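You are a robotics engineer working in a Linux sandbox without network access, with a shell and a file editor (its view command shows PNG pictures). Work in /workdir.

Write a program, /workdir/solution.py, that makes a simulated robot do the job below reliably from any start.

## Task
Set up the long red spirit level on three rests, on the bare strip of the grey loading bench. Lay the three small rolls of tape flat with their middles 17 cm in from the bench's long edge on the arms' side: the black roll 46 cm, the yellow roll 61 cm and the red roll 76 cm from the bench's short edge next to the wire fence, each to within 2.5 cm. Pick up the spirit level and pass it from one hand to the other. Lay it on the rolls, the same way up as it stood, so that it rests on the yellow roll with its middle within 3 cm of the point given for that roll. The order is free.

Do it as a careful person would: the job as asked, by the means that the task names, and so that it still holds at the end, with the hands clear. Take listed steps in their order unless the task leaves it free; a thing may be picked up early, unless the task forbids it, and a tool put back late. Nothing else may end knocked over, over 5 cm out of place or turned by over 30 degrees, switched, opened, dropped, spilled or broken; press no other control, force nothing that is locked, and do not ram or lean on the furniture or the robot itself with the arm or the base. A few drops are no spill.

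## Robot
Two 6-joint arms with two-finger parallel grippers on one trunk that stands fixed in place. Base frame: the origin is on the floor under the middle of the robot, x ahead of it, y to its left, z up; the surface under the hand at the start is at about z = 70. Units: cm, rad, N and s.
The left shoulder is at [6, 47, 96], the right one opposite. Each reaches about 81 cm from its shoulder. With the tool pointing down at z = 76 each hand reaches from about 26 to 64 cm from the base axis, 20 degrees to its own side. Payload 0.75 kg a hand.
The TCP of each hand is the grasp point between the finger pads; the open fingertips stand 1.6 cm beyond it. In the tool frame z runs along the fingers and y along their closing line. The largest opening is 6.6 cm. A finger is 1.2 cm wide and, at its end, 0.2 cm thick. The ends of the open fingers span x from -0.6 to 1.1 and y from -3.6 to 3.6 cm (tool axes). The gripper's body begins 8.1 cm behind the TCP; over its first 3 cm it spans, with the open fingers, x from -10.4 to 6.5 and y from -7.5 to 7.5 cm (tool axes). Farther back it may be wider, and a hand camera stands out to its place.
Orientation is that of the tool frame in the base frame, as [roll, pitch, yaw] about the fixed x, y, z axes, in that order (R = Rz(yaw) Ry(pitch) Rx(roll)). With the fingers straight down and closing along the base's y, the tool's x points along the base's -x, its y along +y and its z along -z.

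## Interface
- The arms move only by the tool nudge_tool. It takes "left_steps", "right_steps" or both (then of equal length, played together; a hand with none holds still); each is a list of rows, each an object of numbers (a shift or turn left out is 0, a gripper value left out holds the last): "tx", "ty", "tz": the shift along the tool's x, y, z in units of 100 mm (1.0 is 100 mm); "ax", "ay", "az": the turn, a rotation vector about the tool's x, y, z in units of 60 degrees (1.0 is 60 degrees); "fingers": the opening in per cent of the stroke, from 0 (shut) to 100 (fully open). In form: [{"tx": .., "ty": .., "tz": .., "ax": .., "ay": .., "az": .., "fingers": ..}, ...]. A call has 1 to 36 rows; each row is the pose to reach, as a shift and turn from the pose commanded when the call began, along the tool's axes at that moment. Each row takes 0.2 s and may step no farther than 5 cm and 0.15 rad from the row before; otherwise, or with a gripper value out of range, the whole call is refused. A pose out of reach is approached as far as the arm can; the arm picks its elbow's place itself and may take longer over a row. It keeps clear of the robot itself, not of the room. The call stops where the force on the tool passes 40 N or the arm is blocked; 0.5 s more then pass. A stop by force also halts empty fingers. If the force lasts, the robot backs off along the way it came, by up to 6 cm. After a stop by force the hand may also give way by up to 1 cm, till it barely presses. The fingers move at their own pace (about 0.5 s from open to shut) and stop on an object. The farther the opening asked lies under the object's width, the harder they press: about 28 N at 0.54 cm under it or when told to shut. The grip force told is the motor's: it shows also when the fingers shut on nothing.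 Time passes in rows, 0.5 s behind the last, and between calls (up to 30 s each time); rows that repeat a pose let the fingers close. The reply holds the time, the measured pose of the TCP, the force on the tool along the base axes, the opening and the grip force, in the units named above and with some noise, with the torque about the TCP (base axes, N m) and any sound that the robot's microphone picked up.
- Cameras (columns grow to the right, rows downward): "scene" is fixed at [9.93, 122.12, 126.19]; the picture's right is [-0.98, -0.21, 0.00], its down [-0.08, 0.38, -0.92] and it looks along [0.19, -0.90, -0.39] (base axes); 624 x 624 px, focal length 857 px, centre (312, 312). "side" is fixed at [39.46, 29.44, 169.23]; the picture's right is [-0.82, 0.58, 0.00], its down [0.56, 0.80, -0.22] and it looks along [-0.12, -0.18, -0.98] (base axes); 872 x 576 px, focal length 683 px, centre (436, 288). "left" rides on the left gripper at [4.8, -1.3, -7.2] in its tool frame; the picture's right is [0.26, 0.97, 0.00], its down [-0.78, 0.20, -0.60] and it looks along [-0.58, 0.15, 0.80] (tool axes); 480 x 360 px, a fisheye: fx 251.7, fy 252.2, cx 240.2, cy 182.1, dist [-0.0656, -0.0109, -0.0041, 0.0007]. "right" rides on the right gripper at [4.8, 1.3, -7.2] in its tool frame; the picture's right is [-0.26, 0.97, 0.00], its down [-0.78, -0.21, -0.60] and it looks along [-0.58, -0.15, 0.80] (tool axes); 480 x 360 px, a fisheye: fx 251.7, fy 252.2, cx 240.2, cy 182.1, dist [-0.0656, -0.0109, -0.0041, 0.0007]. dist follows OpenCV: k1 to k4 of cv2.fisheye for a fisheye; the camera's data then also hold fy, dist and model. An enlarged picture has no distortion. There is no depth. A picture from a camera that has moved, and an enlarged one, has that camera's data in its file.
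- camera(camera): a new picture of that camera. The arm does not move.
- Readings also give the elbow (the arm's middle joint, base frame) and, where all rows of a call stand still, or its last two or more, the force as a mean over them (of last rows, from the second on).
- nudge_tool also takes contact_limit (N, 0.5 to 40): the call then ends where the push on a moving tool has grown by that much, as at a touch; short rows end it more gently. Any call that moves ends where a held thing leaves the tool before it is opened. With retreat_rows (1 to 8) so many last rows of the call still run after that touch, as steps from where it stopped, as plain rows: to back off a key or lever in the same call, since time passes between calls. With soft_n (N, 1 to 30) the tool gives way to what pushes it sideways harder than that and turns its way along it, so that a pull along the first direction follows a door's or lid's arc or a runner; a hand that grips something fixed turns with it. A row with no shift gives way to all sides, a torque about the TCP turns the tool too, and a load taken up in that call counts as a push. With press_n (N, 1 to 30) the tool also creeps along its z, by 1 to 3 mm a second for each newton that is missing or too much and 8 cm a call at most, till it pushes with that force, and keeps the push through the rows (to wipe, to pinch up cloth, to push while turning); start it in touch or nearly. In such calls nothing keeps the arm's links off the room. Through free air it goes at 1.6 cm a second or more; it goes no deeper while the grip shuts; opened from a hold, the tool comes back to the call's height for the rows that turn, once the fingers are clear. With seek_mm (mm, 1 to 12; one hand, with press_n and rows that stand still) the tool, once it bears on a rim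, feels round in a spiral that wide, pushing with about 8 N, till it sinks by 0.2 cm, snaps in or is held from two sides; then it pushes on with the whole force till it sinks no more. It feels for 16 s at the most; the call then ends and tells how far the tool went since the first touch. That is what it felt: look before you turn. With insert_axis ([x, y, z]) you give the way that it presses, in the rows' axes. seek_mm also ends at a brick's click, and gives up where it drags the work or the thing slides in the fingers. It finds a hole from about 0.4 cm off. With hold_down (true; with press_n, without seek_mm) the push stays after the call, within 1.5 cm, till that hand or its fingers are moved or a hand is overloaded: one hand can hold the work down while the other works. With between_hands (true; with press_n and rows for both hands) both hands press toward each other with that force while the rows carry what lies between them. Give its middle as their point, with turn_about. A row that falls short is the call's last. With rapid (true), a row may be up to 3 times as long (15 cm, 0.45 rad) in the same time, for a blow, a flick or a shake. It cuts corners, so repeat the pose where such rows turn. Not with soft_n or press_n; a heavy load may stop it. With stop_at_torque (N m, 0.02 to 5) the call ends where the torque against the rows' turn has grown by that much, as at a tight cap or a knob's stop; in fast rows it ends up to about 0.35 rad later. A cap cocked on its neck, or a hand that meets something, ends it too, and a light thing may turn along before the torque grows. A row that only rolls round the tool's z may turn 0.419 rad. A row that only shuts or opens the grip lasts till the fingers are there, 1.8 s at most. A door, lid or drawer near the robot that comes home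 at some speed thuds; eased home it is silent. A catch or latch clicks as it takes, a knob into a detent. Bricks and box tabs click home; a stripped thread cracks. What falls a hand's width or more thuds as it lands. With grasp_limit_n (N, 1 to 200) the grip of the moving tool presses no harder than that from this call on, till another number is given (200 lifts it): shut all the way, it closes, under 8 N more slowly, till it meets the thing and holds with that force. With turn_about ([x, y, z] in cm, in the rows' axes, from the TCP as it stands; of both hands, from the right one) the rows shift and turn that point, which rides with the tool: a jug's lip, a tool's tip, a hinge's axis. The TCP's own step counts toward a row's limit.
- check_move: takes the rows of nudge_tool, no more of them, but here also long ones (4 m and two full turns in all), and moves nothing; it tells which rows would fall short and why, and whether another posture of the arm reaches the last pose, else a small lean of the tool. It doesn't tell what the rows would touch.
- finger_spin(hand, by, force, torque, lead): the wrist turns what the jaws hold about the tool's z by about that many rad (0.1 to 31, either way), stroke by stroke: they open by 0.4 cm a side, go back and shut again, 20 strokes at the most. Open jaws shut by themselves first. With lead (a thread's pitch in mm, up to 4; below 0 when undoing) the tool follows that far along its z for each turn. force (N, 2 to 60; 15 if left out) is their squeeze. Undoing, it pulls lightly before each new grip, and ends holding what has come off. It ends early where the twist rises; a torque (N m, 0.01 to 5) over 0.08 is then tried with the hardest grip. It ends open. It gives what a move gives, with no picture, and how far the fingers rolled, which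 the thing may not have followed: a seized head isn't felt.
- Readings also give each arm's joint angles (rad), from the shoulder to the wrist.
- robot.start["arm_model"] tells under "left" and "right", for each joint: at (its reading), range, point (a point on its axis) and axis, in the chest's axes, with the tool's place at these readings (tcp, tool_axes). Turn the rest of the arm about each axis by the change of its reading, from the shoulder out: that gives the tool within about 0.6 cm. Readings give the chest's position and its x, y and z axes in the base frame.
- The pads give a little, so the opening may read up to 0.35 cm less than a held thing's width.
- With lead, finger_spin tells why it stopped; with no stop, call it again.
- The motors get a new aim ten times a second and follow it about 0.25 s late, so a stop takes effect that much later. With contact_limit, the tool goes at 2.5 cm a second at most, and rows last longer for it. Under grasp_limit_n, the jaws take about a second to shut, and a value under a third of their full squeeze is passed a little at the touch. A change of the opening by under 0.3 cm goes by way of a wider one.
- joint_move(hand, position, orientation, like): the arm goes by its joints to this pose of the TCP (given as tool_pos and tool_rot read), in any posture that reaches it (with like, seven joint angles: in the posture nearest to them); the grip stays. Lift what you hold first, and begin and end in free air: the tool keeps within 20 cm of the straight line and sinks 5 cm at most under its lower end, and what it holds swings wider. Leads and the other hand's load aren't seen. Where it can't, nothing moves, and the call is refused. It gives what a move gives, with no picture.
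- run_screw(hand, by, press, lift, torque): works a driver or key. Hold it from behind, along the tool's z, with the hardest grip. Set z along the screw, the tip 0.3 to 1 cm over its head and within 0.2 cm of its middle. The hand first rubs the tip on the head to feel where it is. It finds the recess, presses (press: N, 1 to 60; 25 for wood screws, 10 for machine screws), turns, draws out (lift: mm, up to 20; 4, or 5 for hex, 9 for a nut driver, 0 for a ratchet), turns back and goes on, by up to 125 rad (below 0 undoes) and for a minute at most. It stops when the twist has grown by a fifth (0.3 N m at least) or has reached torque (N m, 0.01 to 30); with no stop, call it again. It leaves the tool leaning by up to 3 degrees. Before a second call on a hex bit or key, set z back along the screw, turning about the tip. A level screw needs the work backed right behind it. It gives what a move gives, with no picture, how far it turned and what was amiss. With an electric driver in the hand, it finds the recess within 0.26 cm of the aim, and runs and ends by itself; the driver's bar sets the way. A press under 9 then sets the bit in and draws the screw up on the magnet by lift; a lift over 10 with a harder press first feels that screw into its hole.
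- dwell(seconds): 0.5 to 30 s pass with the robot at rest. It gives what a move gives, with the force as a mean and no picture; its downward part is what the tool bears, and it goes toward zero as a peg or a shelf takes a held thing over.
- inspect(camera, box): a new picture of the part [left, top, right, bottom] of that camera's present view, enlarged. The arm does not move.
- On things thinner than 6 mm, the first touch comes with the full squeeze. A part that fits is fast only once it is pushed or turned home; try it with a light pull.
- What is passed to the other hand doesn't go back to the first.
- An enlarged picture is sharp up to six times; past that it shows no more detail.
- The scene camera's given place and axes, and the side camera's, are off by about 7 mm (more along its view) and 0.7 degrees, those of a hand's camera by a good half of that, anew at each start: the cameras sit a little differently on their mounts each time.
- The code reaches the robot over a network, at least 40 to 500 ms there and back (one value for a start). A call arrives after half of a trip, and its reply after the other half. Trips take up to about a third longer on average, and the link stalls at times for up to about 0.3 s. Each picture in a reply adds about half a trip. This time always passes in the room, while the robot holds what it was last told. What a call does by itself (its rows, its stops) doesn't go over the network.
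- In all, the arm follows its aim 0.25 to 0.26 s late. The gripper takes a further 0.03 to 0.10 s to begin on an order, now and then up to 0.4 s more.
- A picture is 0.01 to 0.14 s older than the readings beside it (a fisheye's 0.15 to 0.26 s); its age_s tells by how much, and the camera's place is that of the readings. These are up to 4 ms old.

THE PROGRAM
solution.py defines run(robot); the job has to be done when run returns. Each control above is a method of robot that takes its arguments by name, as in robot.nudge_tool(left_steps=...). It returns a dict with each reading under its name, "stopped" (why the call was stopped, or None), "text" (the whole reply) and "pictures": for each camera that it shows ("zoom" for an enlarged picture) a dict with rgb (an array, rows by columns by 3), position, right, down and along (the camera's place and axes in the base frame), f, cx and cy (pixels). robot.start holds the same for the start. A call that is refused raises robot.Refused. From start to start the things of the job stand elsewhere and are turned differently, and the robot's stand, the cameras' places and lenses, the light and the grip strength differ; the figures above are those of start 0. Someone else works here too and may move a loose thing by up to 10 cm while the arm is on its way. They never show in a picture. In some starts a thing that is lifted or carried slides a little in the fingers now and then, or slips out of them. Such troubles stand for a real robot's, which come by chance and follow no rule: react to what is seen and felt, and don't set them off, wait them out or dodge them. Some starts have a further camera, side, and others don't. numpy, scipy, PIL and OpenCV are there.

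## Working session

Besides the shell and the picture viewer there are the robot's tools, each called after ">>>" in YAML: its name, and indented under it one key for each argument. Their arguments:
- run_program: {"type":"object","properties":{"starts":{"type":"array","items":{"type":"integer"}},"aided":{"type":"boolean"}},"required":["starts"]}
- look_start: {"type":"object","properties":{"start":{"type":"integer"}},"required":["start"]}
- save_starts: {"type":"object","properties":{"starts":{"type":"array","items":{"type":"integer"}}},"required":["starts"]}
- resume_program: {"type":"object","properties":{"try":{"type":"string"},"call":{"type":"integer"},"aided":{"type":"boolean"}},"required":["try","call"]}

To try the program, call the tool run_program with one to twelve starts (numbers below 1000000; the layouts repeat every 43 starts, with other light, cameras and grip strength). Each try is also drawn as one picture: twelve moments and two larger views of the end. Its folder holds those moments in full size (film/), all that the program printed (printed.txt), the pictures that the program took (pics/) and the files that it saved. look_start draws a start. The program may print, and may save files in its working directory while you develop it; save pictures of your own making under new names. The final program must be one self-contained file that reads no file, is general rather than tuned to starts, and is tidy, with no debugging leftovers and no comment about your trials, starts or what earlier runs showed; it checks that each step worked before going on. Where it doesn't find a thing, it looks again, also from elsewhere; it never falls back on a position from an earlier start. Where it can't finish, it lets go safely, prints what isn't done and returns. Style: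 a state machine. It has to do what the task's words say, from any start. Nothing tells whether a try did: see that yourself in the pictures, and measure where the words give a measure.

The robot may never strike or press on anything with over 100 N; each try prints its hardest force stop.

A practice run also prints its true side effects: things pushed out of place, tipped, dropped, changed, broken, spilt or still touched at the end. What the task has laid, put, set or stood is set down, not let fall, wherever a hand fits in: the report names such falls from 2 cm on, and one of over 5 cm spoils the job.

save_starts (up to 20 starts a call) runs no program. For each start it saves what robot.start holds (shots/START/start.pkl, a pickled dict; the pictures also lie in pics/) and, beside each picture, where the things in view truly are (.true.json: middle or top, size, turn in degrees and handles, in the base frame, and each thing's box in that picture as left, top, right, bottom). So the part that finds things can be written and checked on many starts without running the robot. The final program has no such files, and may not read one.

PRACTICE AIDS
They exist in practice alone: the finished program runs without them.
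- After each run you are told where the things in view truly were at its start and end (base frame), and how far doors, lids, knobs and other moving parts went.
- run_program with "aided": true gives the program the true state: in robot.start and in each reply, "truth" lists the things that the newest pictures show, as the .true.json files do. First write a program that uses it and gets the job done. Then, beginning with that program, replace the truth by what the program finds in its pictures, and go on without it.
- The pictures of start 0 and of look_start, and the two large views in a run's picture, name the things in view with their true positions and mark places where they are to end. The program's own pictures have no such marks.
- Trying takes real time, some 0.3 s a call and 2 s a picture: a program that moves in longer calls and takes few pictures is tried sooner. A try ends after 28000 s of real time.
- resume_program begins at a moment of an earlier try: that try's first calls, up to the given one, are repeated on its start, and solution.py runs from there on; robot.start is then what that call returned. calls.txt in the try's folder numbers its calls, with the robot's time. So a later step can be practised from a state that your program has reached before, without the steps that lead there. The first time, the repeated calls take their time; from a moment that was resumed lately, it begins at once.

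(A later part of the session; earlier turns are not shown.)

```bash
cd /workdir && cat src/p3_arm.py && cat src/p4_scene.py
```

```text
# ---------------------------------------------------------------- arms

JOINTS = [0, 1, 3, 4, 5, 6]
JOINT_LAG = np.array([0.003, 0.015, 0.008, 0.002, 0.004, 0.003])
MAX_ROWS, MAX_ROW_SHIFT, MAX_ROW_TURN = 36, 4.8, 0.14


class Trouble(Exception):
    """A step didn't work."""


class Arm:
    """One arm: its kinematics, its last readings and the errors that the pictures showed in them."""

    def __init__(self, start, name):
        model, chest = start["arm_model"][name], np.array(start["chest position"], float)
        left, _, right = np.linalg.svd(np.array(model["tool_axes"], float).T)
        self.name, self.side = name, 1.0 if name == "left" else -1.0
        self.zero, self.limits = np.array(model["at"])[JOINTS], np.array(model["range"])[JOINTS]
        self.points, self.hinges = np.array(model["point"])[JOINTS] + chest, unit(np.array(model["axis"])[JOINTS])
        self.home = Pose(np.array(model["tcp"]) + chest, left @ right)
        self.errors = np.zeros(12)  # six joint offsets, the shift of the arm's foot, the turn of its camera
        self.finger_shifts = []
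        self.lag = np.zeros(6)  # how far friction keeps each joint behind its command
        self.read(start)

    def read(self, reply):
        tool = Pose(np.array(reply[self.name + "_tool_pos"], float),
                    Rotation.from_euler("xyz", reply[self.name + "_tool_rot"]).as_matrix())
        joints = np.array(reply[self.name + "_joint angles"], float)[JOINTS]
        refined = self.solve_chain(tool, joints)
        self.joints = joints if refined is None or np.abs(refined - joints).max() > 0.01 else refined
        self.opening = float(reply[self.name + "_width"])

    def chain(self, joints):
        """The tool's pose at these joint angles, and a point on each joint's axis and its direction."""
        link, points, hinges = Pose(np.zeros(3), np.eye(3)), [], []
        for point, hinge, angle in zip(self.points, self.hinges, joints - self.zero):
            points.append(place(link, point))
            hinges.append(link.axes @ hinge)
            rotation = turn(hinge * angle)
            link = compose(link, Pose(point - rotation @ point, rotation))
        return compose(link, self.home), np.array(points), np.array(hinges)

    def solve_chain(self, goal, joints):
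        lever = 20.0
        for _ in range(30):
            tool, points, hinges = self.chain(joints)
            miss = np.r_[goal.pos - tool.pos, lever * turn_of(goal.axes @ tool.axes.T)]
            if np.linalg.norm(miss) < 0.005:
                return joints
            slopes = np.vstack([np.cross(hinges, tool.pos - points).T, lever * hinges.T])
            step = np.linalg.solve(slopes.T @ slopes + 0.3 * np.eye(6), slopes.T @ miss)
            joints = np.clip(joints + step * min(1.0, 0.5 / np.abs(step).max()), *self.limits.T)
        return None

    def solve(self, goal, seed):
        """The joint readings at which the tool truly is at a pose, or None."""
        joints = self.solve_chain(shifted(goal, -self.errors[6:9]), seed + self.errors[:6])
        return None if joints is None else joints - self.errors[:6]

    def tool_at(self, joints):
        return shifted(self.chain(joints + self.errors[:6])[0], self.errors[6:9])

    @property
    def tool(self):
        """Where the tool truly is."""
        return self.tool_at(self.joints)

    def camera(self, joints, mount):
        """The camera's true pose, and its shift and turn for each of the errors."""
        tool, points, hinges = self.chain(joints + self.errors[:6])
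        tip, rotation = TIP * UP, turn(self.errors[9:])
        shift = np.median(self.finger_shifts, axis=0) if self.finger_shifts else np.zeros(3)
        pose = compose(tool, Pose(tip + rotation @ (mount.pos - shift - tip), rotation @ mount.axes))
        turns = np.vstack([hinges, np.zeros((3, 3)), tool.axes.T])
        shifts = np.vstack([np.cross(hinges, pose.pos - points), np.eye(3),
                            np.cross(tool.axes.T, pose.pos - place(tool, tip))])
        return shifted(pose, self.errors[6:9]), shifts, turns

    def posture(self, goal):
        """Joint readings for a pose with the elbow up and room to move in every joint, or None."""
        wrist = place(goal, [0.0, 0.0, -np.linalg.norm(self.home.pos - self.points[4])]) - self.points[1]
        span = np.linalg.norm(self.points[2] - self.points[1]) + np.linalg.norm(self.points[4] - self.points[2])
        if np.linalg.norm(wrist) > span - 1.2:
            return None
        joints = self.solve(goal, self.zero)
        if joints is None or joints[4] < 0.3 or np.min(np.abs(joints[:, None] - self.limits)) < 0.12:
            return None
        return joints

    def rows(self, waypoints, speed):
        """Rows that lead the tool through the waypoints in straight lines, each joint ahead by its lag."""
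        poses, last = [], self.tool
        for goal in waypoints:
            effort = max(np.linalg.norm(goal.pos - last.pos), 33.0 * np.linalg.norm(turn_of(last.axes.T @ goal.axes)))
            count = max(1, math.ceil(effort / (0.2 * speed)))
            poses += [blend(last, goal, (index + 1) / count) for index in range(count)]
            last = goal
        if len(poses) > 1:
            poses.insert(-1, blend(poses[-2], poses[-1], 0.67))
        joints, lag = self.joints, self.lag
        origin = inverse(self.chain(joints + lag)[0])
        steps = [Pose(np.zeros(3), np.eye(3))]
        for pose in poses:
            reached = self.solve(pose, joints)
            if reached is None:
                raise Trouble(f"the {self.name} hand can't reach its way")
            joints, lag = reached, np.clip(lag + 5.0 * (reached - joints), -JOINT_LAG, JOINT_LAG)
            step, before = compose(origin, self.chain(joints + lag)[0]), steps[-1]
            parts = math.ceil(max(np.linalg.norm(step.pos - before.pos) / MAX_ROW_SHIFT,
                                  np.linalg.norm(turn_of(before.axes.T @ step.axes)) / MAX_ROW_TURN, 1e-6))
            steps += [blend(before, step, (index + 1) / parts) for index in range(parts)]
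        return steps[1:], joints + lag


class Body:
    """The robot's two arms and its cameras."""

    def __init__(self, robot):
        self.robot = robot
        self.left, self.right = self.arms = [Arm(robot.start, name) for name in ("left", "right")]
        self.fixed_cameras = [name for name in ("side", "scene") if name in robot.start["pictures"]]

    def other(self, arm):
        return self.left if arm is self.right else self.right

    def call(self, control, **arguments):
        try:
            reply = getattr(self.robot, control)(**arguments)
        except self.robot.Refused as refusal:
            raise Trouble(f"{control} was refused: {refusal}") from refusal
        if "left_tool_pos" in reply:
            for arm in self.arms:
                arm.read(reply)
        return reply

    def move(self, paths, speed=15.0, opening=None):
        """Leads each arm through its waypoints at a speed in cm/s. Raises Trouble where the robot stops."""
        plans = {arm: arm.rows(waypoints, speed) for arm, waypoints in paths.items()}
        count = max(len(steps) for steps, _ in plans.values()) + 1
        for first in range(0, count, MAX_ROWS):
            arguments = {}
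            for arm, (steps, _) in plans.items():
                steps = steps + steps[-1:] * (count - len(steps))
                origin = inverse(steps[first - 1]) if first else Pose(np.zeros(3), np.eye(3))
                arguments[arm.name + "_steps"] = [self.row(compose(origin, step), opening)
                                                  for step in steps[first:first + MAX_ROWS]]
            stopped = self.call("nudge_tool", **arguments)["stopped"]
            if stopped:
                for arm in plans:
                    arm.lag = np.zeros(6)
                raise Trouble(f"the move was stopped: {stopped}")
        for arm, (_, command) in plans.items():
            arm.lag = np.clip(command - arm.joints, -JOINT_LAG, JOINT_LAG)

    @staticmethod
    def row(step, opening):
        values = np.r_[step.pos / 10.0, turn_of(step.axes) / math.radians(60.0)]
        row = dict(zip(("tx", "ty", "tz", "ax", "ay", "az"), values.tolist()))
        if opening is not None:
            row["fingers"] = float(np.clip(100.0 * opening / FULL_OPENING, 0.0, 100.0))
        return row

    def settle(self, arm, goal, tolerance=0.15, tries=4):
        """Takes up what is left of the way to a pose. Gives the distance that remains."""
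        for _ in range(tries):
            if np.linalg.norm(arm.tool.pos - goal.pos) < tolerance:
                break
            self.move({arm: [goal]}, speed=5.0)
        return float(np.linalg.norm(arm.tool.pos - goal.pos))

    def fingers(self, arm, *openings):
        """Moves the fingers through some openings, with the arm at rest."""
        still = Pose(np.zeros(3), np.eye(3))
        self.call("nudge_tool", **{arm.name + "_steps": [self.row(still, opening) for opening in openings + openings[-1:]]})

    def picture(self, camera):
        self.call("dwell", seconds=0.5)
        return View(self.call("camera", camera=camera)["pictures"][camera])


# ---------------------------------------------------------------- what the pictures show

ERROR_SPREAD = np.array([0.03, 0.02, 0.02, 0.07, 0.05, 0.07, 0.4, 0.4, 0.5, 0.007, 0.007, 0.007])


class Shot:
    """A picture from a hand camera, and what was measured in it."""

    def __init__(self, arm, view):
        self.arm, self.view, self.joints = arm, view, arm.joints
        self.mount = compose(inverse(arm.chain(arm.joints)[0]), view.read)
        self.marks = {}  # number of a roll's resting place: the vector from the camera to it
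        self.edges = {}  # 0 for the bench's long edge, 1 for its short one: rays along it
        self.rolls = {}  # colour: where this picture alone puts the roll

    def camera(self):
        return self.arm.camera(self.joints, self.mount)


class Scene:
    """The bench and the things on it. Each new picture also refines the errors of the arms' readings."""

    def __init__(self, body):
        self.body = body
        self.bench = flat_pose(30.0, -BENCH_LENGTH / 2, BENCH_TOP)  # its corner at the fence; a first guess
        self.slack = 15.0  # how far from that its edges are looked for
        self.shots = []
        self.marks = []  # places where a roll has been seen at rest
        self.mark_of = {}
        self.cloth = np.zeros((0, 2))

    def roll(self, colour):
        return self.marks[self.mark_of[colour]] if colour in self.mark_of else None

    def forget(self, colour):
        self.mark_of.pop(colour, None)

    def area(self):
        corners = place(self.bench, [[x, y, 0] for x in (0, STRIP_DEPTH) for y in (0, BENCH_LENGTH)])
        low, high = corners.min(axis=0) - self.slack, corners.max(axis=0) + self.slack
        return low[0], high[0], low[1], high[1]

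    def shoot(self, arm, holding=False):
        """Takes a picture with a hand's camera, and leaves its fingers out of it."""
        view = self.body.picture(arm.name)
        shot, tool = Shot(arm, view), arm.chain(arm.joints)[0]
        shift = None if holding or arm.opening < 5.0 else find_fingers(view, tool, arm.opening)
        if shift is not None:
            arm.finger_shifts.append(shift)
        view.pose = shot.camera()[0]
        for side in (-1, 1):
            view.hide(place(arm.tool, finger_points(FINGER_HULL, arm.opening, side)), 4 if arm.finger_shifts else 14)
        return shot

    def measure(self, shot, colours=tuple(GOAL_ALONG)):
        """Finds the bench's edges and the rolls in a picture."""
        view = shot.view
        view.pose = shot.camera()[0]
        shot.marks, shot.edges, shot.rolls = {}, {}, {}
        edges = ((compose(self.bench, flat_pose(0, BENCH_LENGTH, 0, -math.pi / 2)), BENCH_LENGTH), (self.bench, STRIP_DEPTH))
        for index, (edge, length) in enumerate(edges):
            pixels = find_bench_edge(view, edge, length, self.slack)
            if pixels is not None:
                shot.edges[index] = view.rays(pixels)
        for colour in colours:
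            fit = find_roll(view, colour, self.area())
            if fit is None:
                continue
            sight = fit.pose.pos - view.pose.pos
            distance = np.linalg.norm(sight)
            if distance > 50.0:
                continue
            spot = shot.rolls[colour] = (view.pose.pos + sight * (BENCH_TOP - view.pose.pos[2]) / sight[2])[:2]
            known = self.roll(colour)
            if known is None or apart(known, spot) > 0.015 * distance + 0.35 * self.slack:
                self.mark_of[colour] = len(self.marks)
                self.marks.append(spot)
            shot.marks[self.mark_of[colour]] = sight @ view.pose.axes
        if shot not in self.shots:
            self.shots.append(shot)

    def equations(self, shot, size):
        """How far a picture's measurements miss, and how that changes with each unknown, both in spreads."""
        camera, shifts, turns = shot.camera()
        first = 12 * self.body.arms.index(shot.arm)

        def block(weights, sights, targets):
            slopes = np.zeros((len(weights), size))
            slopes[:, first:first + 12] = weights @ shifts.T + np.cross(sights, weights) @ turns.T
            return np.sum(weights * (camera.pos + sights - targets), axis=1), slopes

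        for mark, local in shot.marks.items():
            sight = camera.axes @ local
            distance, aside = np.linalg.norm(sight), unit(np.cross(sight, [0.0, 1.0, 0.0]))
            spreads = [0.06 + 0.003 * distance] * 2 + [0.1 + 0.0007 * distance ** 2]
            weights = np.array([aside, np.cross(unit(sight), aside), unit(sight)]) / np.array(spreads)[:, None]
            misses, slopes = block(weights, sight, np.r_[self.marks[mark], BENCH_TOP])
            slopes[:, 27 + 2 * mark:29 + 2 * mark] = -weights[:, :2]
            yield misses, slopes
        for index, local in shot.edges.items():
            rays, normal = local @ camera.axes.T, self.bench.axes[:, index]
            sights = rays * ((BENCH_TOP - camera.pos[2]) / rays[:, 2])[:, None]
            weights = normal - np.outer(rays @ normal / rays[:, 2], UP)
            spreads = (0.06 + 0.003 * np.linalg.norm(sights, axis=1)) * math.sqrt(len(rays) / 4)
            weights /= (np.linalg.norm(weights, axis=1) * spreads)[:, None]
            misses, slopes = block(weights, sights, self.bench.pos)
            slopes[:, 24:26] = -weights[:, :2]
            slopes[:, 26] = -np.cross(camera.pos + sights - self.bench.pos, weights)[:, 2]
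            yield misses, slopes

    def adjust(self, tolerances=(4.0, 2.0, 2.0)):
        """Fits the arms' errors, the bench and the rolls' places to all pictures, with little weight on outliers."""
        size = 27 + 2 * len(self.marks)
        spread = np.r_[ERROR_SPREAD, ERROR_SPREAD, 20.0, 20.0, 0.1, np.full(size - 27, 20.0)]
        for tolerance in tolerances:
            normal = np.diag(1 / spread ** 2)
            pull = np.r_[self.body.left.errors, self.body.right.errors, np.zeros(size - 24)] / spread ** 2
            for shot in self.shots:
                for misses, slopes in self.equations(shot, size):
                    weight = 1 / (1 + np.sum(misses ** 2) / tolerance ** 2)
                    normal += weight * slopes.T @ slopes
                    pull += weight * slopes.T @ misses
            step = -np.linalg.solve(normal, pull)
            for index, arm in enumerate(self.body.arms):
                arm.errors = arm.errors + step[12 * index:12 * index + 12]
            self.bench = flat_pose(*(self.bench.pos[:2] + step[24:26]), BENCH_TOP, yaw_of(self.bench) + step[26])
            self.marks = [mark + change for mark, change in zip(self.marks, step[27:].reshape(-1, 2))]

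    def calibrate(self, shots):
        """Works out a set of first pictures: roughly, and then again with the errors known."""
        for self.slack, tolerances in ((15.0, (200.0, 60.0, 20.0, 8.0, 4.0, 2.0)), (4.0, (8.0, 4.0, 2.0)), (1.5, (4.0, 2.0))):
            self.marks, self.mark_of = [], {}
            for shot in shots:
                self.measure(shot)
            self.adjust(tolerances)
        for shot in shots:
            shot.view.pose = shot.camera()[0]

    def look(self, arm):
        shot = self.shoot(arm)
        self.measure(shot)
        self.adjust()
        self.measure(shot)
        return shot
```

```bash
cd /workdir && cat dev/e3.py dev/rec.py dev/vis0.py dev/tv.py
```

```text
def survey(body,scene):
    P=lambda x,y,z,h,l:Pose(np.array([x,y,z],float),tool_axes(h,l))
    shots=[]
    for r,l in ((P(34,-14,92,0,-0.2),P(34,14,92,0,-0.2)),(P(38,-25,88,1.3,0.2),P(36,32,90,0.3,-0.1)),(P(35,-40,88,-0.5,-0.1),P(38,25,88,-1.3,0.2))):
        body.move({body.right:[r],body.left:[l]},opening=FULL_OPENING)
        shots+=[scene.shoot(a) for a in body.arms]
    scene.calibrate(shots)
    for s in shots: note(s.arm.name,{k:len(v) for k,v in s.edges.items()},{k:v.round(1).tolist() for k,v in s.rolls.items()})
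    xc,yc,_=true('loading bench bare strip')[0]['top']
    note('bench err',scene.bench.pos-[xc-14.5,yc-61,70],math.degrees(yaw_of(scene.bench)))
    for c in GOAL_ALONG:
        if scene.roll(c) is not None: note(c,min((scene.roll(c)-t['centre'][:2] for t in true('insulating tape')),key=np.linalg.norm))
    for a in body.arms: note(a.name,np.degrees(a.errors[:6]),a.errors[6:9],np.array(a.finger_shifts).ravel())
    lv=None
    for s in shots:
        f=find_level(s.view,scene.area())
        if f:
            note('level',f.pose.pos-true('spirit level')[0]['centre'],math.degrees(yaw_of(f.pose)),f.support,f.count)
            if lv is None or f.count>lv.count: lv=f
    return lv.pose
def run(robot):
    body=Body(robot); scene=Scene(body)
    lv=survey(body,scene)
    arm=body.right if lv.pos[1]<0 else body.left; o=body.other(arm)
    body.move({o:[Pose(np.array([30,o.side*42,96.]),tool_axes(0,0))]})
    for off,lean,depth in ((4,0.5,2.4),(7,0.35,2.6),(0,0.35,3.6),(4,0.0,2.6)):
        ax=tool_axes(-arm.side*math.pi/2,lean)
        def grasp(lv):
            yaw=(yaw_of(lv))%math.pi-math.pi/2; A=turn(yaw*UP)
            return Pose(lv.pos+A@np.array([0,arm.side*off,2.6-depth])-A@ax@np.array([0.3,0,TIP]),A@ax)
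        g=grasp(lv); hov=shifted(g,[0,0,9])
        body.move({arm:[shifted(arm.tool,[0,0,2]),hov]},opening=FULL_OPENING)
        s=scene.look(arm); f=fit_level(s.view,lv,[2,1.5,0.15,0,0.005,0.1],(12,6,3,2)); lv=f.pose; g=grasp(lv)
        note('hover fit',f.pose.pos-true('spirit level')[0]['centre'],f.support,f.count)
        body.move({arm:[shifted(g,[0,0,4]),g]},speed=6,opening=5.0); note('arrive',arm.tool.pos-g.pos); note('settle',body.settle(arm,g),np.degrees(turn_of(arm.tool.axes@g.axes.T)))
        body.fingers(arm,3.5,2.6,0,0); note('off',off,'width',arm.opening,robot.last[arm.name+'_gripper_force'],true('spirit level'))
        try:
            body.move({arm:[shifted(g,[1.0,0,3.0])]},speed=5); note('lift',arm.tool.pos-g.pos,robot.last[arm.name+'_wrist_force'],true('spirit level'))
            body.call('dwell',seconds=5); note('5s',arm.opening,true('spirit level'))
            body.call('camera',camera='scene'); body.call('camera',camera=arm.name)
            body.move({arm:[shifted(g,[1.0,0,-0.1])]},speed=4); note('down',arm.tool.pos-g.pos,true('spirit level'))
        except Trouble as t: note(t)
        body.fingers(arm,2.5,3.0,5.0); lv=shifted(lv,[1,0,0])
        body.move({arm:[shifted(g,[1.0,0,6])]},speed=6); note('after',true('spirit level'))


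# ---- development wrapper: records every call
import pickle as _pickle, traceback as _tb, time as _time
class _Rec:
    def __init__(s, robot):
        s._r=robot; s.start=robot.start; s.Refused=robot.Refused; s.log=[('start',None,robot.start)]; s.last=robot.start
    def __getattr__(s,name):
        f=getattr(s._r,name)
        def call(**k):
            r=f(**k); s.log.append((name,k,r)); s.last=r
            if r.get('stopped'): note('STOPPED',r['stopped'])
            for l in r['text'].split('\n'):
                if 'sound' in l or 'short' in l: note('TEXT',l)
            return r
        return call
_notes=[]; _rec=[None]
def note(*a):
    _notes.append('[%d] '%(len(_rec[0].log)-1)+' '.join(np.array2string(x,precision=2,suppress_small=True) if isinstance(x,np.ndarray) else '%.2f'%x if isinstance(x,float) else str(x) for x in a))
def true(name):
    return [t for t in _rec[0].last.get('truth',[]) if t['name']==name]
_run=run
def run(robot):
    r=_rec[0]=_Rec(robot); del _notes[:]
    try: _run(r)
    except Exception: note(_tb.format_exc()); print(_tb.format_exc()[-600:])
    finally:
        open('notes.txt','w').write('\n'.join(_notes)+'\n')
        _pickle.dump([(n,k,{a:b for a,b in x.items() if a!='pictures'}|{'pictures':{c:{**p,'rgb':cv2.imencode('.png',p['rgb'])[1]} for c,p in x['pictures'].items() if n!='start' }}) for n,k,x in r.log],open('log.pkl','wb'))
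import sys; sys.path.insert(0,'dev')
from kin import *
import json,glob
class View:
    def __init__(s,pic):
        s.rgb=pic['rgb']; s.pos=np.array(pic['position'],float)
        u,_,v=np.linalg.svd(np.column_stack([pic['right'],pic['down'],pic['along']])); s.R=u@v
        s.f=np.array([pic['f'],pic.get('fy',pic['f'])]); s.c=np.array([pic['cx'],pic['cy']])-0.5
        s.k=np.array(pic['dist']) if pic.get('model')=='fisheye' else None
    def project(s,P,R=None,pos=None):
        X=(np.asarray(P,float)-(s.pos if pos is None else pos))@(s.R if R is None else R)
        if s.k is None: return X[...,:2]/np.maximum(X[...,2:],1e-3)*s.f+s.c
        r=np.maximum(np.hypot(X[...,0],X[...,1]),1e-9); th=np.minimum(np.arctan2(r,X[...,2]),1.45); t2=th*th
        d=th*(1+t2*(s.k[0]+t2*(s.k[1]+t2*(s.k[2]+t2*s.k[3]))))
        return X[...,:2]*(d/r)[...,None]*s.f+s.c
    def top(s,z,x0,x1,y0,y1,res):
        X,Y=np.meshgrid(np.arange(x0,x1,res),np.arange(y0,y1,res),indexing='ij')
        uv=s.project(np.stack([X,Y,np.full_like(X,z)],-1)).astype(np.float32)
        return cv2.remap(s.rgb,uv[...,0],uv[...,1],cv2.INTER_LINEAR)
def start(s):
    d=pickle.load(open(f'shots/{s}/start.pkl','rb'))
    th={}
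    for f in glob.glob(f'shots/{s}/pics/*.true.json'):
        for t in json.load(open(f))['things']:
            th[(t['name'],tuple(t.get('centre',t.get('top'))))]=t
    d['truth']=list(th.values())
    return d
import sys,time; sys.path.insert(0,'dev')
from vis0 import start, truth
exec(open('src/p1_head.py').read()+open('src/p2_vision.py').read())
np.set_printoptions(linewidth=200,suppress=True,precision=2)
t0=time.time(); stat={}
for s in range(60):
    d=start(s); xc,yc,_=truth(d,'loading bench bare strip')[0]['top']
    rolls=np.array([t['centre'] for t in truth(d,'insulating tape')]); lv=np.array(truth(d,'spirit level')[0]['centre'])
    for c,pic in d['pictures'].items():
        v=View(pic); msg=''
        if c in('left','right'):
            tool=Pose(np.array(d[c+'_tool_pos']),Rotation.from_euler('xyz',d[c+'_tool_rot']).as_matrix())
            sh=find_fingers(v,tool,6.6); stat.setdefault((c,'fing'),[]).append(sh is not None)
            if sh is not None: tool=shifted(tool,tool.axes@sh)
            for side in (-1,1): v.hide(place(tool,finger_points(FINGER_HULL,6.6,side)),4)
        for col in GOAL_ALONG:
            f=find_roll(v,col,(20,68,-68,68)); stat.setdefault((c,col),[]).append(f is not None)
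            if f:
                e=np.linalg.norm(rolls[:,:2]-f.pose.pos[:2],axis=1).min()
                if e>(5 if c!='side' else 3.5): msg+=f' {col} {f.pose.pos} e{e:.1f} s{f.support:.2f} n{f.count}'
        f=find_level(v,(15,68,-68,68)); stat.setdefault((c,'level'),[]).append(f is not None)
        if f and apart(f.pose.pos,lv)>4: msg+=f' level {f.pose.pos-lv} s{f.support:.2f} n{f.count}'
        for nm,edge,L,ax,tv in (('long',flat_pose(30,62,70,-math.pi/2),122,0,xc-14.5),('short',flat_pose(30,-60,70,0),28,1,yc-61)):
            px=find_bench_edge(v,edge,L,14); stat.setdefault((c,nm),[]).append(px is not None)
            if px is not None:
                r=v.rays(px)@v.pose.axes.T; P=v.pose.pos+r*((70-v.pose.pos[2])/r[:,2])[:,None]
                e=np.median(P[:,ax])-tv
                if abs(e)>3.5: msg+=f' {nm} {e:.1f} n{len(px)}'
        if msg: print(s,c,msg)
print({k:sum(v) for k,v in stat.items()},time.time()-t0)
```

View /workdir/start0/pics/000_scene.png

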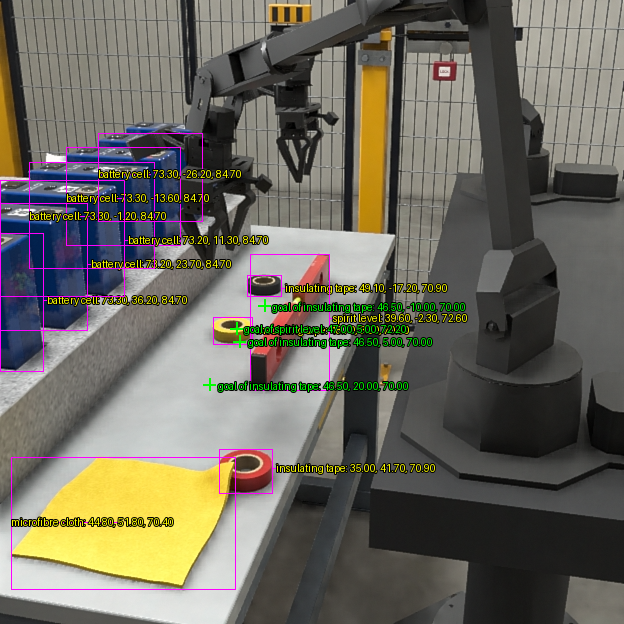

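View /workdir/start0/pics/000_side.png

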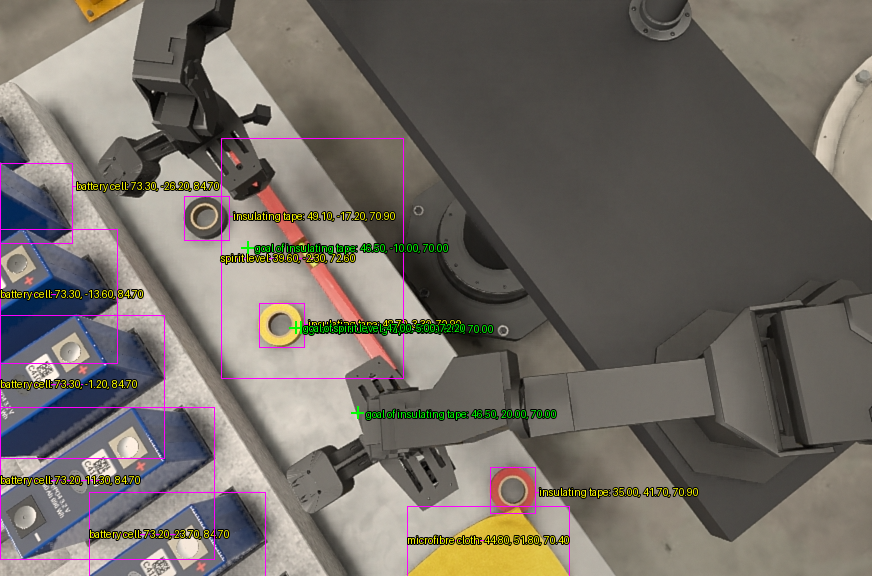

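```bash
cd /workdir && cat summ.py && python3 summ.py | head -60; cat runs/006_start4/notes.txt | head -70; ls runs/006_start4/pics runs/006_start4/film
```

```text
import pickle, json, glob, numpy as np
for s in range(60):
    d=pickle.load(open(f'shots/{s}/start.pkl','rb'))
    th={}
    for f in glob.glob(f'shots/{s}/pics/*.true.json'):
        for t in json.load(open(f))['things']:
            th[(t['name'],tuple(t.get('centre',t.get('top'))))]=t
    print('==',s,list(d['pictures']), d['left_tool_pos'], d['right_tool_pos'],d['chest position'], 'scene',d['pictures']['scene']['position'],d['pictures']['scene']['f'],d['pictures']['scene']['rgb'].shape)
    for k,t in sorted(th.items()):
        if t['name']=='battery cell': continue
        print('   ',t['name'],k[1],t.get('size'),t.get('yaw'),t.get('tilt'))
== 0 ['scene', 'right', 'left', 'side'] [42.27, 27.85, 93.33] [40.6, -9.7, 94.66] [0.01, -0.0, 96.01] scene [  9.93 122.12 126.19] 857.2 (624, 624, 3)
    insulating tape (35.0, 41.7, 70.9) [6.2, 6.2, 1.9] -38.0 0
    insulating tape (48.7, 3.3, 70.9) [6.2, 6.2, 1.9] -11.0 0
    insulating tape (49.1, -17.2, 70.9) [6.2, 6.2, 1.9] -33.0 0
    loading bench bare strip (44.5, 5.0, 70.0) [120.0, 27.0] 90.0 None
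    microfibre cloth (44.8, 51.8, 70.4) None None None
    spirit level (39.6, -2.3, 72.6) [45.0, 2.2, 5.2] 90.0 0
== 1 ['scene', 'right', 'left', 'side'] [36.35, 20.67, 100.28] [33.42, -11.67, 100.25] [0.02, 0.01, 95.98] scene [ 67.85 -60.45 107.01] 857.2 (624, 624, 3)
    insulating tape (37.8, 34.6, 70.9) [6.2, 6.2, 1.9] -35.0 0
    insulating tape (38.1, -12.9, 70.9) [6.2, 6.2, 1.9] 81.0 0
    insulating tape (38.5, -0.2, 70.9) [6.2, 6.2, 1.9] 94.0 0
    loading bench bare strip (39.5, 0.0, 70.0) [120.0, 27.0] 90.0 None
    microfibre cloth (39.8, 46.8, 70.3) None None None
    spirit level (27.0, -4.3, 72.6) [45.0, 2.2, 5.2] 90.0 0
== 2 ['scene', 'right', 'left', 'side'] [40.02, 12.09, 95.13] [38.83, -15.54, 96.47] [-0.02, 0.01, 96.0] scene [ 43.28  71.53 116.59] 857.2 (624, 624, 3)
    insulating tape (47.8, 20.8, 70.9) [6.2, 6.2, 1.9] -38.0 0
    insulating tape (48.2, -2.7, 70.9) [6.2, 6.2, 1.9] -48.0 0
    insulating tape (56.4, -32.3, 70.9) [6.2, 6.2, 1.9] 12.0 0
    loading bench bare strip (49.5, 0.0, 70.0) [120.0, 27.0] 90.0 None
    microfibre cloth (49.8, 46.8, 70.3) None None None
    spirit level (36.5, -3.6, 72.6) [45.0, 2.2, 5.2] 90.0 0
== 3 ['scene', 'right', 'left', 'side'] [43.31, 29.73, 102.65] [33.64, -10.98, 98.3] [0.02, 0.0, 95.98] scene [ 54.83 -72.89 113.11] 748.5 (624, 624, 3)
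    insulating tape (40.2, -27.7, 70.9) [6.2, 6.2, 1.9] 105.0 0
    insulating tape (41.0, 2.3, 70.9) [6.2, 6.2, 1.9] -73.0 0
    insulating tape (43.3, 27.5, 70.9) [6.2, 6.2, 1.9] 159.0 0
    loading bench bare strip (44.5, 5.0, 70.0) [120.0, 27.0] 90.0 None
    microfibre cloth (44.7, 51.8, 70.3) None None None
    spirit level (31.2, 18.8, 72.6) [45.0, 2.2, 5.2] 90.0 0
== 4 ['scene', 'right', 'left', 'side'] [38.4, 25.21, 101.07] [28.5, -5.37, 100.91] [-0.0, 0.0, 96.0] scene [ 38.9  -72.44 106.16] 857.2 (624, 624, 3)
    insulating tape (42.1, 0.3, 70.9) [6.2, 6.2, 1.9] 177.0 0
    insulating tape (48.0, -12.5, 70.9) [6.2, 6.2, 1.9] 148.0 0
    insulating tape (51.4, 42.5, 70.9) [6.2, 6.2, 1.9] 134.0 0
    loading bench bare strip (44.5, 5.0, 70.0) [120.0, 27.0] 90.0 None
    microfibre cloth (44.8, 51.7, 70.5) None None None
    spirit level (35.1, -4.6, 72.6) [45.0, 2.2, 5.2] 90.0 0
== 5 ['scene', 'right', 'left', 'side'] [32.57, 14.01, 102.05] [42.11, -21.54, 94.55] [0.01, -0.01, 96.01] scene [ 31.43  80.02 100.24] 857.2 (624, 624, 3)
    insulating tape (44.3, -3.8, 70.9) [6.2, 6.2, 1.9] -87.0 0
    insulating tape (47.2, 29.3, 70.9) [6.2, 6.2, 1.9] -137.0 0
    insulating tape (47.6, -23.8, 70.9) [6.2, 6.2, 1.9] -60.0 0
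    loading bench bare strip (49.5, 0.0, 70.0) [120.0, 27.0] 90.0 None
    spirit level (37.5, -10.2, 72.6) [45.0, 2.2, 5.2] 90.0 0
== 6 ['scene', 'right', 'left', 'side'] [42.16, 21.65, 94.14] [39.34, -14.08, 93.66] [-0.0, -0.01, 96.0] scene [ 48.52 -76.11 101.91] 857.2 (624, 624, 3)
    insulating tape (47.6, -17.6, 70.9) [6.2, 6.2, 1.9] -140.0 0
    insulating tape (50.7, 36.6, 70.9) [6.2, 6.2, 1.9] -120.0 0
    insulating tape (51.6, 8.0, 70.9) [6.2, 6.2, 1.9] -25.0 0
    loading bench bare strip (49.5, 5.0, 70.0) [120.0, 27.0] 90.0 None
    microfibre cloth (49.8, 51.8, 70.3) None None None
    spirit level (36.7, -8.1, 72.6) [45.0, 2.2, 5.2] 90.0 0
== 7 ['scene', 'right', 'left', 'side'] [38.03, 17.46, 98.44] [33.12, -12.4, 102.39] [0.01, -0.02, 96.0] scene [ 44.87  89.15 108.44] 811.4 (624, 624, 3)
    insulating tape (41.3, 33.8, 70.9) [6.2, 6.2, 1.9] 118.0 0
    insulating tape (52.5, -11.5, 70.9) [6.2, 6.2, 1.9] 150.0 0
    insulating tape (57.8, -20.9, 70.9) [6.2, 6.2, 1.9] 75.0 0
    loading bench bare strip (49.5, 0.0, 70.0) [120.0, 27.0] 90.0 None
    microfibre cloth (49.8, 46.8, 70.3) None None None
    spirit level (38.1, 2.5, 72.6) [45.0, 2.2, 5.2] 90.0 0
== 8 ['scene', 'right', 'left', 'side'] [40.53, 17.98, 95.7] [32.06, -14.97, 102.12] [-0.0, -0.0, 96.01] scene [ 36.61  78.04 101.51] 857.2 (624, 624, 3)
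    insulating tape (44.0, -5.2, 70.9) [6.2, 6.2, 1.9] -56.0 0
    insulating tape (49.2, -19.7, 70.9) [6.2, 6.2, 1.9] 33.0 0
    insulating tape (50.3, 23.8, 70.9) [6.2, 6.2, 1.9] -179.0 0
    loading bench bare strip (39.5, 0.0, 70.0) [120.0, 27.0] 90.0 None
[15] left {0: 65} {}
[15] right {0: 64} {'black': [48.0, -11.9]}
[15] left {0: 40} {'red': [50.9, 43.2]}
[15] right {0: 11} {'black': [48.1, -11.9], 'yellow': [42.1, 1.0]}
[15] left {0: 13} {'yellow': [42.1, 0.9]}
[15] right {0: 19, 1: 20} {}
[15] bench err [0.59 0.28 0.  ] 0.59
[15] black [0.08 0.64]
[15] yellow [0.   0.67]
[15] red [-0.47  0.71]
[15] left [ 0.58 -0.35 -0.21 -1.84 -0.25 -0.1 ] [-0.04  0.08  0.1 ] [ 0.04  0.11 -0.13  0.05  0.1  -0.12 -0.01  0.15 -0.13]
[15] right [-0.66  0.02 -0.24  3.02 -0.03 -2.16] [ 0.04 -0.08 -0.04] [ 1.04  0.32 -0.88  1.04  0.42 -0.94  1.04  0.27 -0.93]
[15] level [0.03 1.1  0.25] 90.53 0.98 89
[15] level [-0.07  0.35  0.01] 90.43 0.99 67
[19] hover fit [-0.07  0.41  0.12] 1.00 60
[20] arrive [0.24 0.14 0.03]
[23] settle 0.14 [0.02 0.17 0.2 ]
[24] off 4 width 2.18 33.20 [{'name': 'spirit level', 'centre': [35.0, -4.6, 72.6], 'size': [45.0, 2.2, 5.2], 'yaw': 90.0, 'tilt': 0, 'foot_top_z': [70.0, 75.2]}]
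[25] lift [ 0.69 -0.34  2.  ] [-0.9, 0.4, -16.0] [{'name': 'spirit level', 'centre': [35.7, -5.1, 74.6], 'size': [45.0, 2.2, 5.2], 'yaw': 90.0, 'tilt': 1, 'foot_top_z': [71.9, 77.4]}]
[26] 5s 2.18 [{'name': 'spirit level', 'centre': [35.9, -5.0, 74.9], 'size': [45.0, 2.2, 5.2], 'yaw': 90.0, 'tilt': 1, 'foot_top_z': [72.1, 77.6]}]
[29] down [1.24 0.2  0.44] [{'name': 'spirit level', 'centre': [36.3, -4.5, 73.1], 'size': [45.0, 2.2, 5.2], 'yaw': 89.0, 'tilt': 1, 'foot_top_z': [70.2, 76.0]}]
[31] after [{'name': 'spirit level', 'centre': [36.3, -4.4, 72.6], 'size': [45.0, 2.2, 5.2], 'yaw': 90.0, 'tilt': 0, 'foot_top_z': [70.0, 75.2]}]
[34] hover fit [-0.07  0.4   0.07] 1.00 72
[35] arrive [0.26 0.42 0.58]
[37] settle 0.10 [ 0.14 -0.14 -0.19]
[38] off 7 width 2.16 33.00 [{'name': 'spirit level', 'centre': [36.3, -4.4, 72.6], 'size': [45.0, 2.2, 5.2], 'yaw': 90.0, 'tilt': 0, 'foot_top_z': [70.0, 75.2]}]
[39] lift [ 0.87 -0.35  1.97] [-0.9, 0.9, -15.4] [{'name': 'spirit level', 'centre': [37.2, -4.6, 74.6], 'size': [45.0, 2.2, 5.2], 'yaw': 90.0, 'tilt': 1, 'foot_top_z': [71.6, 77.5]}]
[40] 5s 2.16 [{'name': 'spirit level', 'centre': [37.3, -4.5, 74.8], 'size': [45.0, 2.2, 5.2], 'yaw': 90.0, 'tilt': 1, 'foot_top_z': [71.9, 77.7]}]
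[43] down [1.36 0.34 0.78] [{'name': 'spirit level', 'centre': [37.6, -3.9, 73.2], 'size': [45.0, 2.2, 5.2], 'yaw': 90.0, 'tilt': 2, 'foot_top_z': [70.0, 76.5]}]
[45] after [{'name': 'spirit level', 'centre': [37.7, -3.9, 72.6], 'size': [45.0, 2.2, 5.2], 'yaw': 90.0, 'tilt': 0, 'foot_top_z': [70.0, 75.2]}]
[48] hover fit [-0.11  0.47 -0.01] 0.97 67
[49] arrive [-0.07 -0.02 -0.01]
[49] settle 0.08 [ 0.04 -0.09 -0.08]
[50] off 0 width 2.16 33.30 [{'name': 'spirit level', 'centre': [37.7, -3.9, 72.6], 'size': [45.0, 2.2, 5.2], 'yaw': 90.0, 'tilt': 0, 'foot_top_z': [70.0, 75.2]}]
[51] lift [ 0.62 -0.67  1.4 ] [-0.5, 0.6, -15.5] [{'name': 'spirit level', 'centre': [38.3, -4.8, 74.0], 'size': [45.0, 2.2, 5.2], 'yaw': 90.0, 'tilt': 2, 'foot_top_z': [71.1, 76.9]}]
[52] 5s 2.16 [{'name': 'spirit level', 'centre': [38.4, -4.7, 74.3], 'size': [45.0, 2.2, 5.2], 'yaw': 90.0, 'tilt': 1, 'foot_top_z': [71.5, 77.1]}]
[55] down [1.17 0.1  0.64] [{'name': 'spirit level', 'centre': [38.8, -4.0, 73.2], 'size': [45.0, 2.2, 5.2], 'yaw': 90.0, 'tilt': 1, 'foot_top_z': [70.2, 76.3]}]
[57] after [{'name': 'spirit level', 'centre': [38.9, -3.9, 72.6], 'size': [45.0, 2.2, 5.2], 'yaw': 90.0, 'tilt': 0, 'foot_top_z': [70.0, 75.2]}]
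[60] hover fit [-0.22  0.44  0.05] 1.00 70
[61] arrive [-0.13 -0.07 -0.26]
[65] settle 0.07 [-0.26  0.05 -0.23]
[66] off 4 width 2.18 32.70 [{'name': 'spirit level', 'centre': [38.8, -3.8, 72.6], 'size': [45.0, 2.2, 5.2], 'yaw': 90.0, 'tilt': 0, 'foot_top_z': [70.0, 75.2]}]
[67] lift [ 0.74 -0.35  2.1 ] [0.6, 1.3, -14.5] [{'name': 'spirit level', 'centre': [39.6, -4.1, 74.6], 'size': [45.0, 2.2, 5.2], 'yaw': 90.0, 'tilt': 1, 'foot_top_z': [71.8, 77.4]}]
[68] 5s 2.18 [{'name': 'spirit level', 'centre': [39.7, -4.0, 74.9], 'size': [45.0, 2.2, 5.2], 'yaw': 90.0, 'tilt': 0, 'foot_top_z': [72.2, 77.6]}]
[71] down [1.36 0.33 1.06] [{'name': 'spirit level', 'centre': [40.2, -3.5, 73.0], 'size': [45.0, 2.2, 5.2], 'yaw': 90.0, 'tilt': 1, 'foot_top_z': [70.0, 75.9]}]
[73] after [{'name': 'spirit level', 'centre': [40.2, -3.5, 72.6], 'size': [45.0, 2.2, 5.2], 'yaw': 90.0, 'tilt': 0, 'foot_top_z': [70.0, 75.2]}]
runs/006_start4/film:
00_0s.png
01_11s.png
02_32s.png
03_48s.png
04_56s.png
05_70s.png
06_83s.png
07_90s.png
08_106s.png
09_120s.png
10_134s.png
11_141s.png

runs/006_start4/pics:
000_left.json
000_left.png
000_right.json
000_right.png
000_scene.json
000_scene.png
000_side.json
000_side.png
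003_left.json
003_left.png
006_right.json
006_right.png
010_left.json
010_left.png
012_right.json
012_right.png
016_left.json
016_left.png
018_right.json
018_right.png
024_right.json
024_right.png
035_scene.json
035_scene.png
036_right.json
036_right.png
043_right.json
043_right.png
053_scene.json
053_scene.png
054_right.json
054_right.png
061_right.json
061_right.png
068_scene.json
068_scene.png
069_right.json
069_right.png
076_right.json
076_right.png
088_scene.json
088_scene.png
089_right.json
089_right.pngTraceback (most recent call last):
  File "/workdir/summ.py", line 11, in <module>
    print('   ',t['name'],k[1],t.get('size'),t.get('yaw'),t.get('tilt'))
    ~~~~~^^^^^^^^^^^^^^^^^^^^^^^^^^^^^^^^^^^^^^^^^^^^^^^^^^^^^^^^^^^^^^^
BrokenPipeError: [Errno 32] Broken pipe
```

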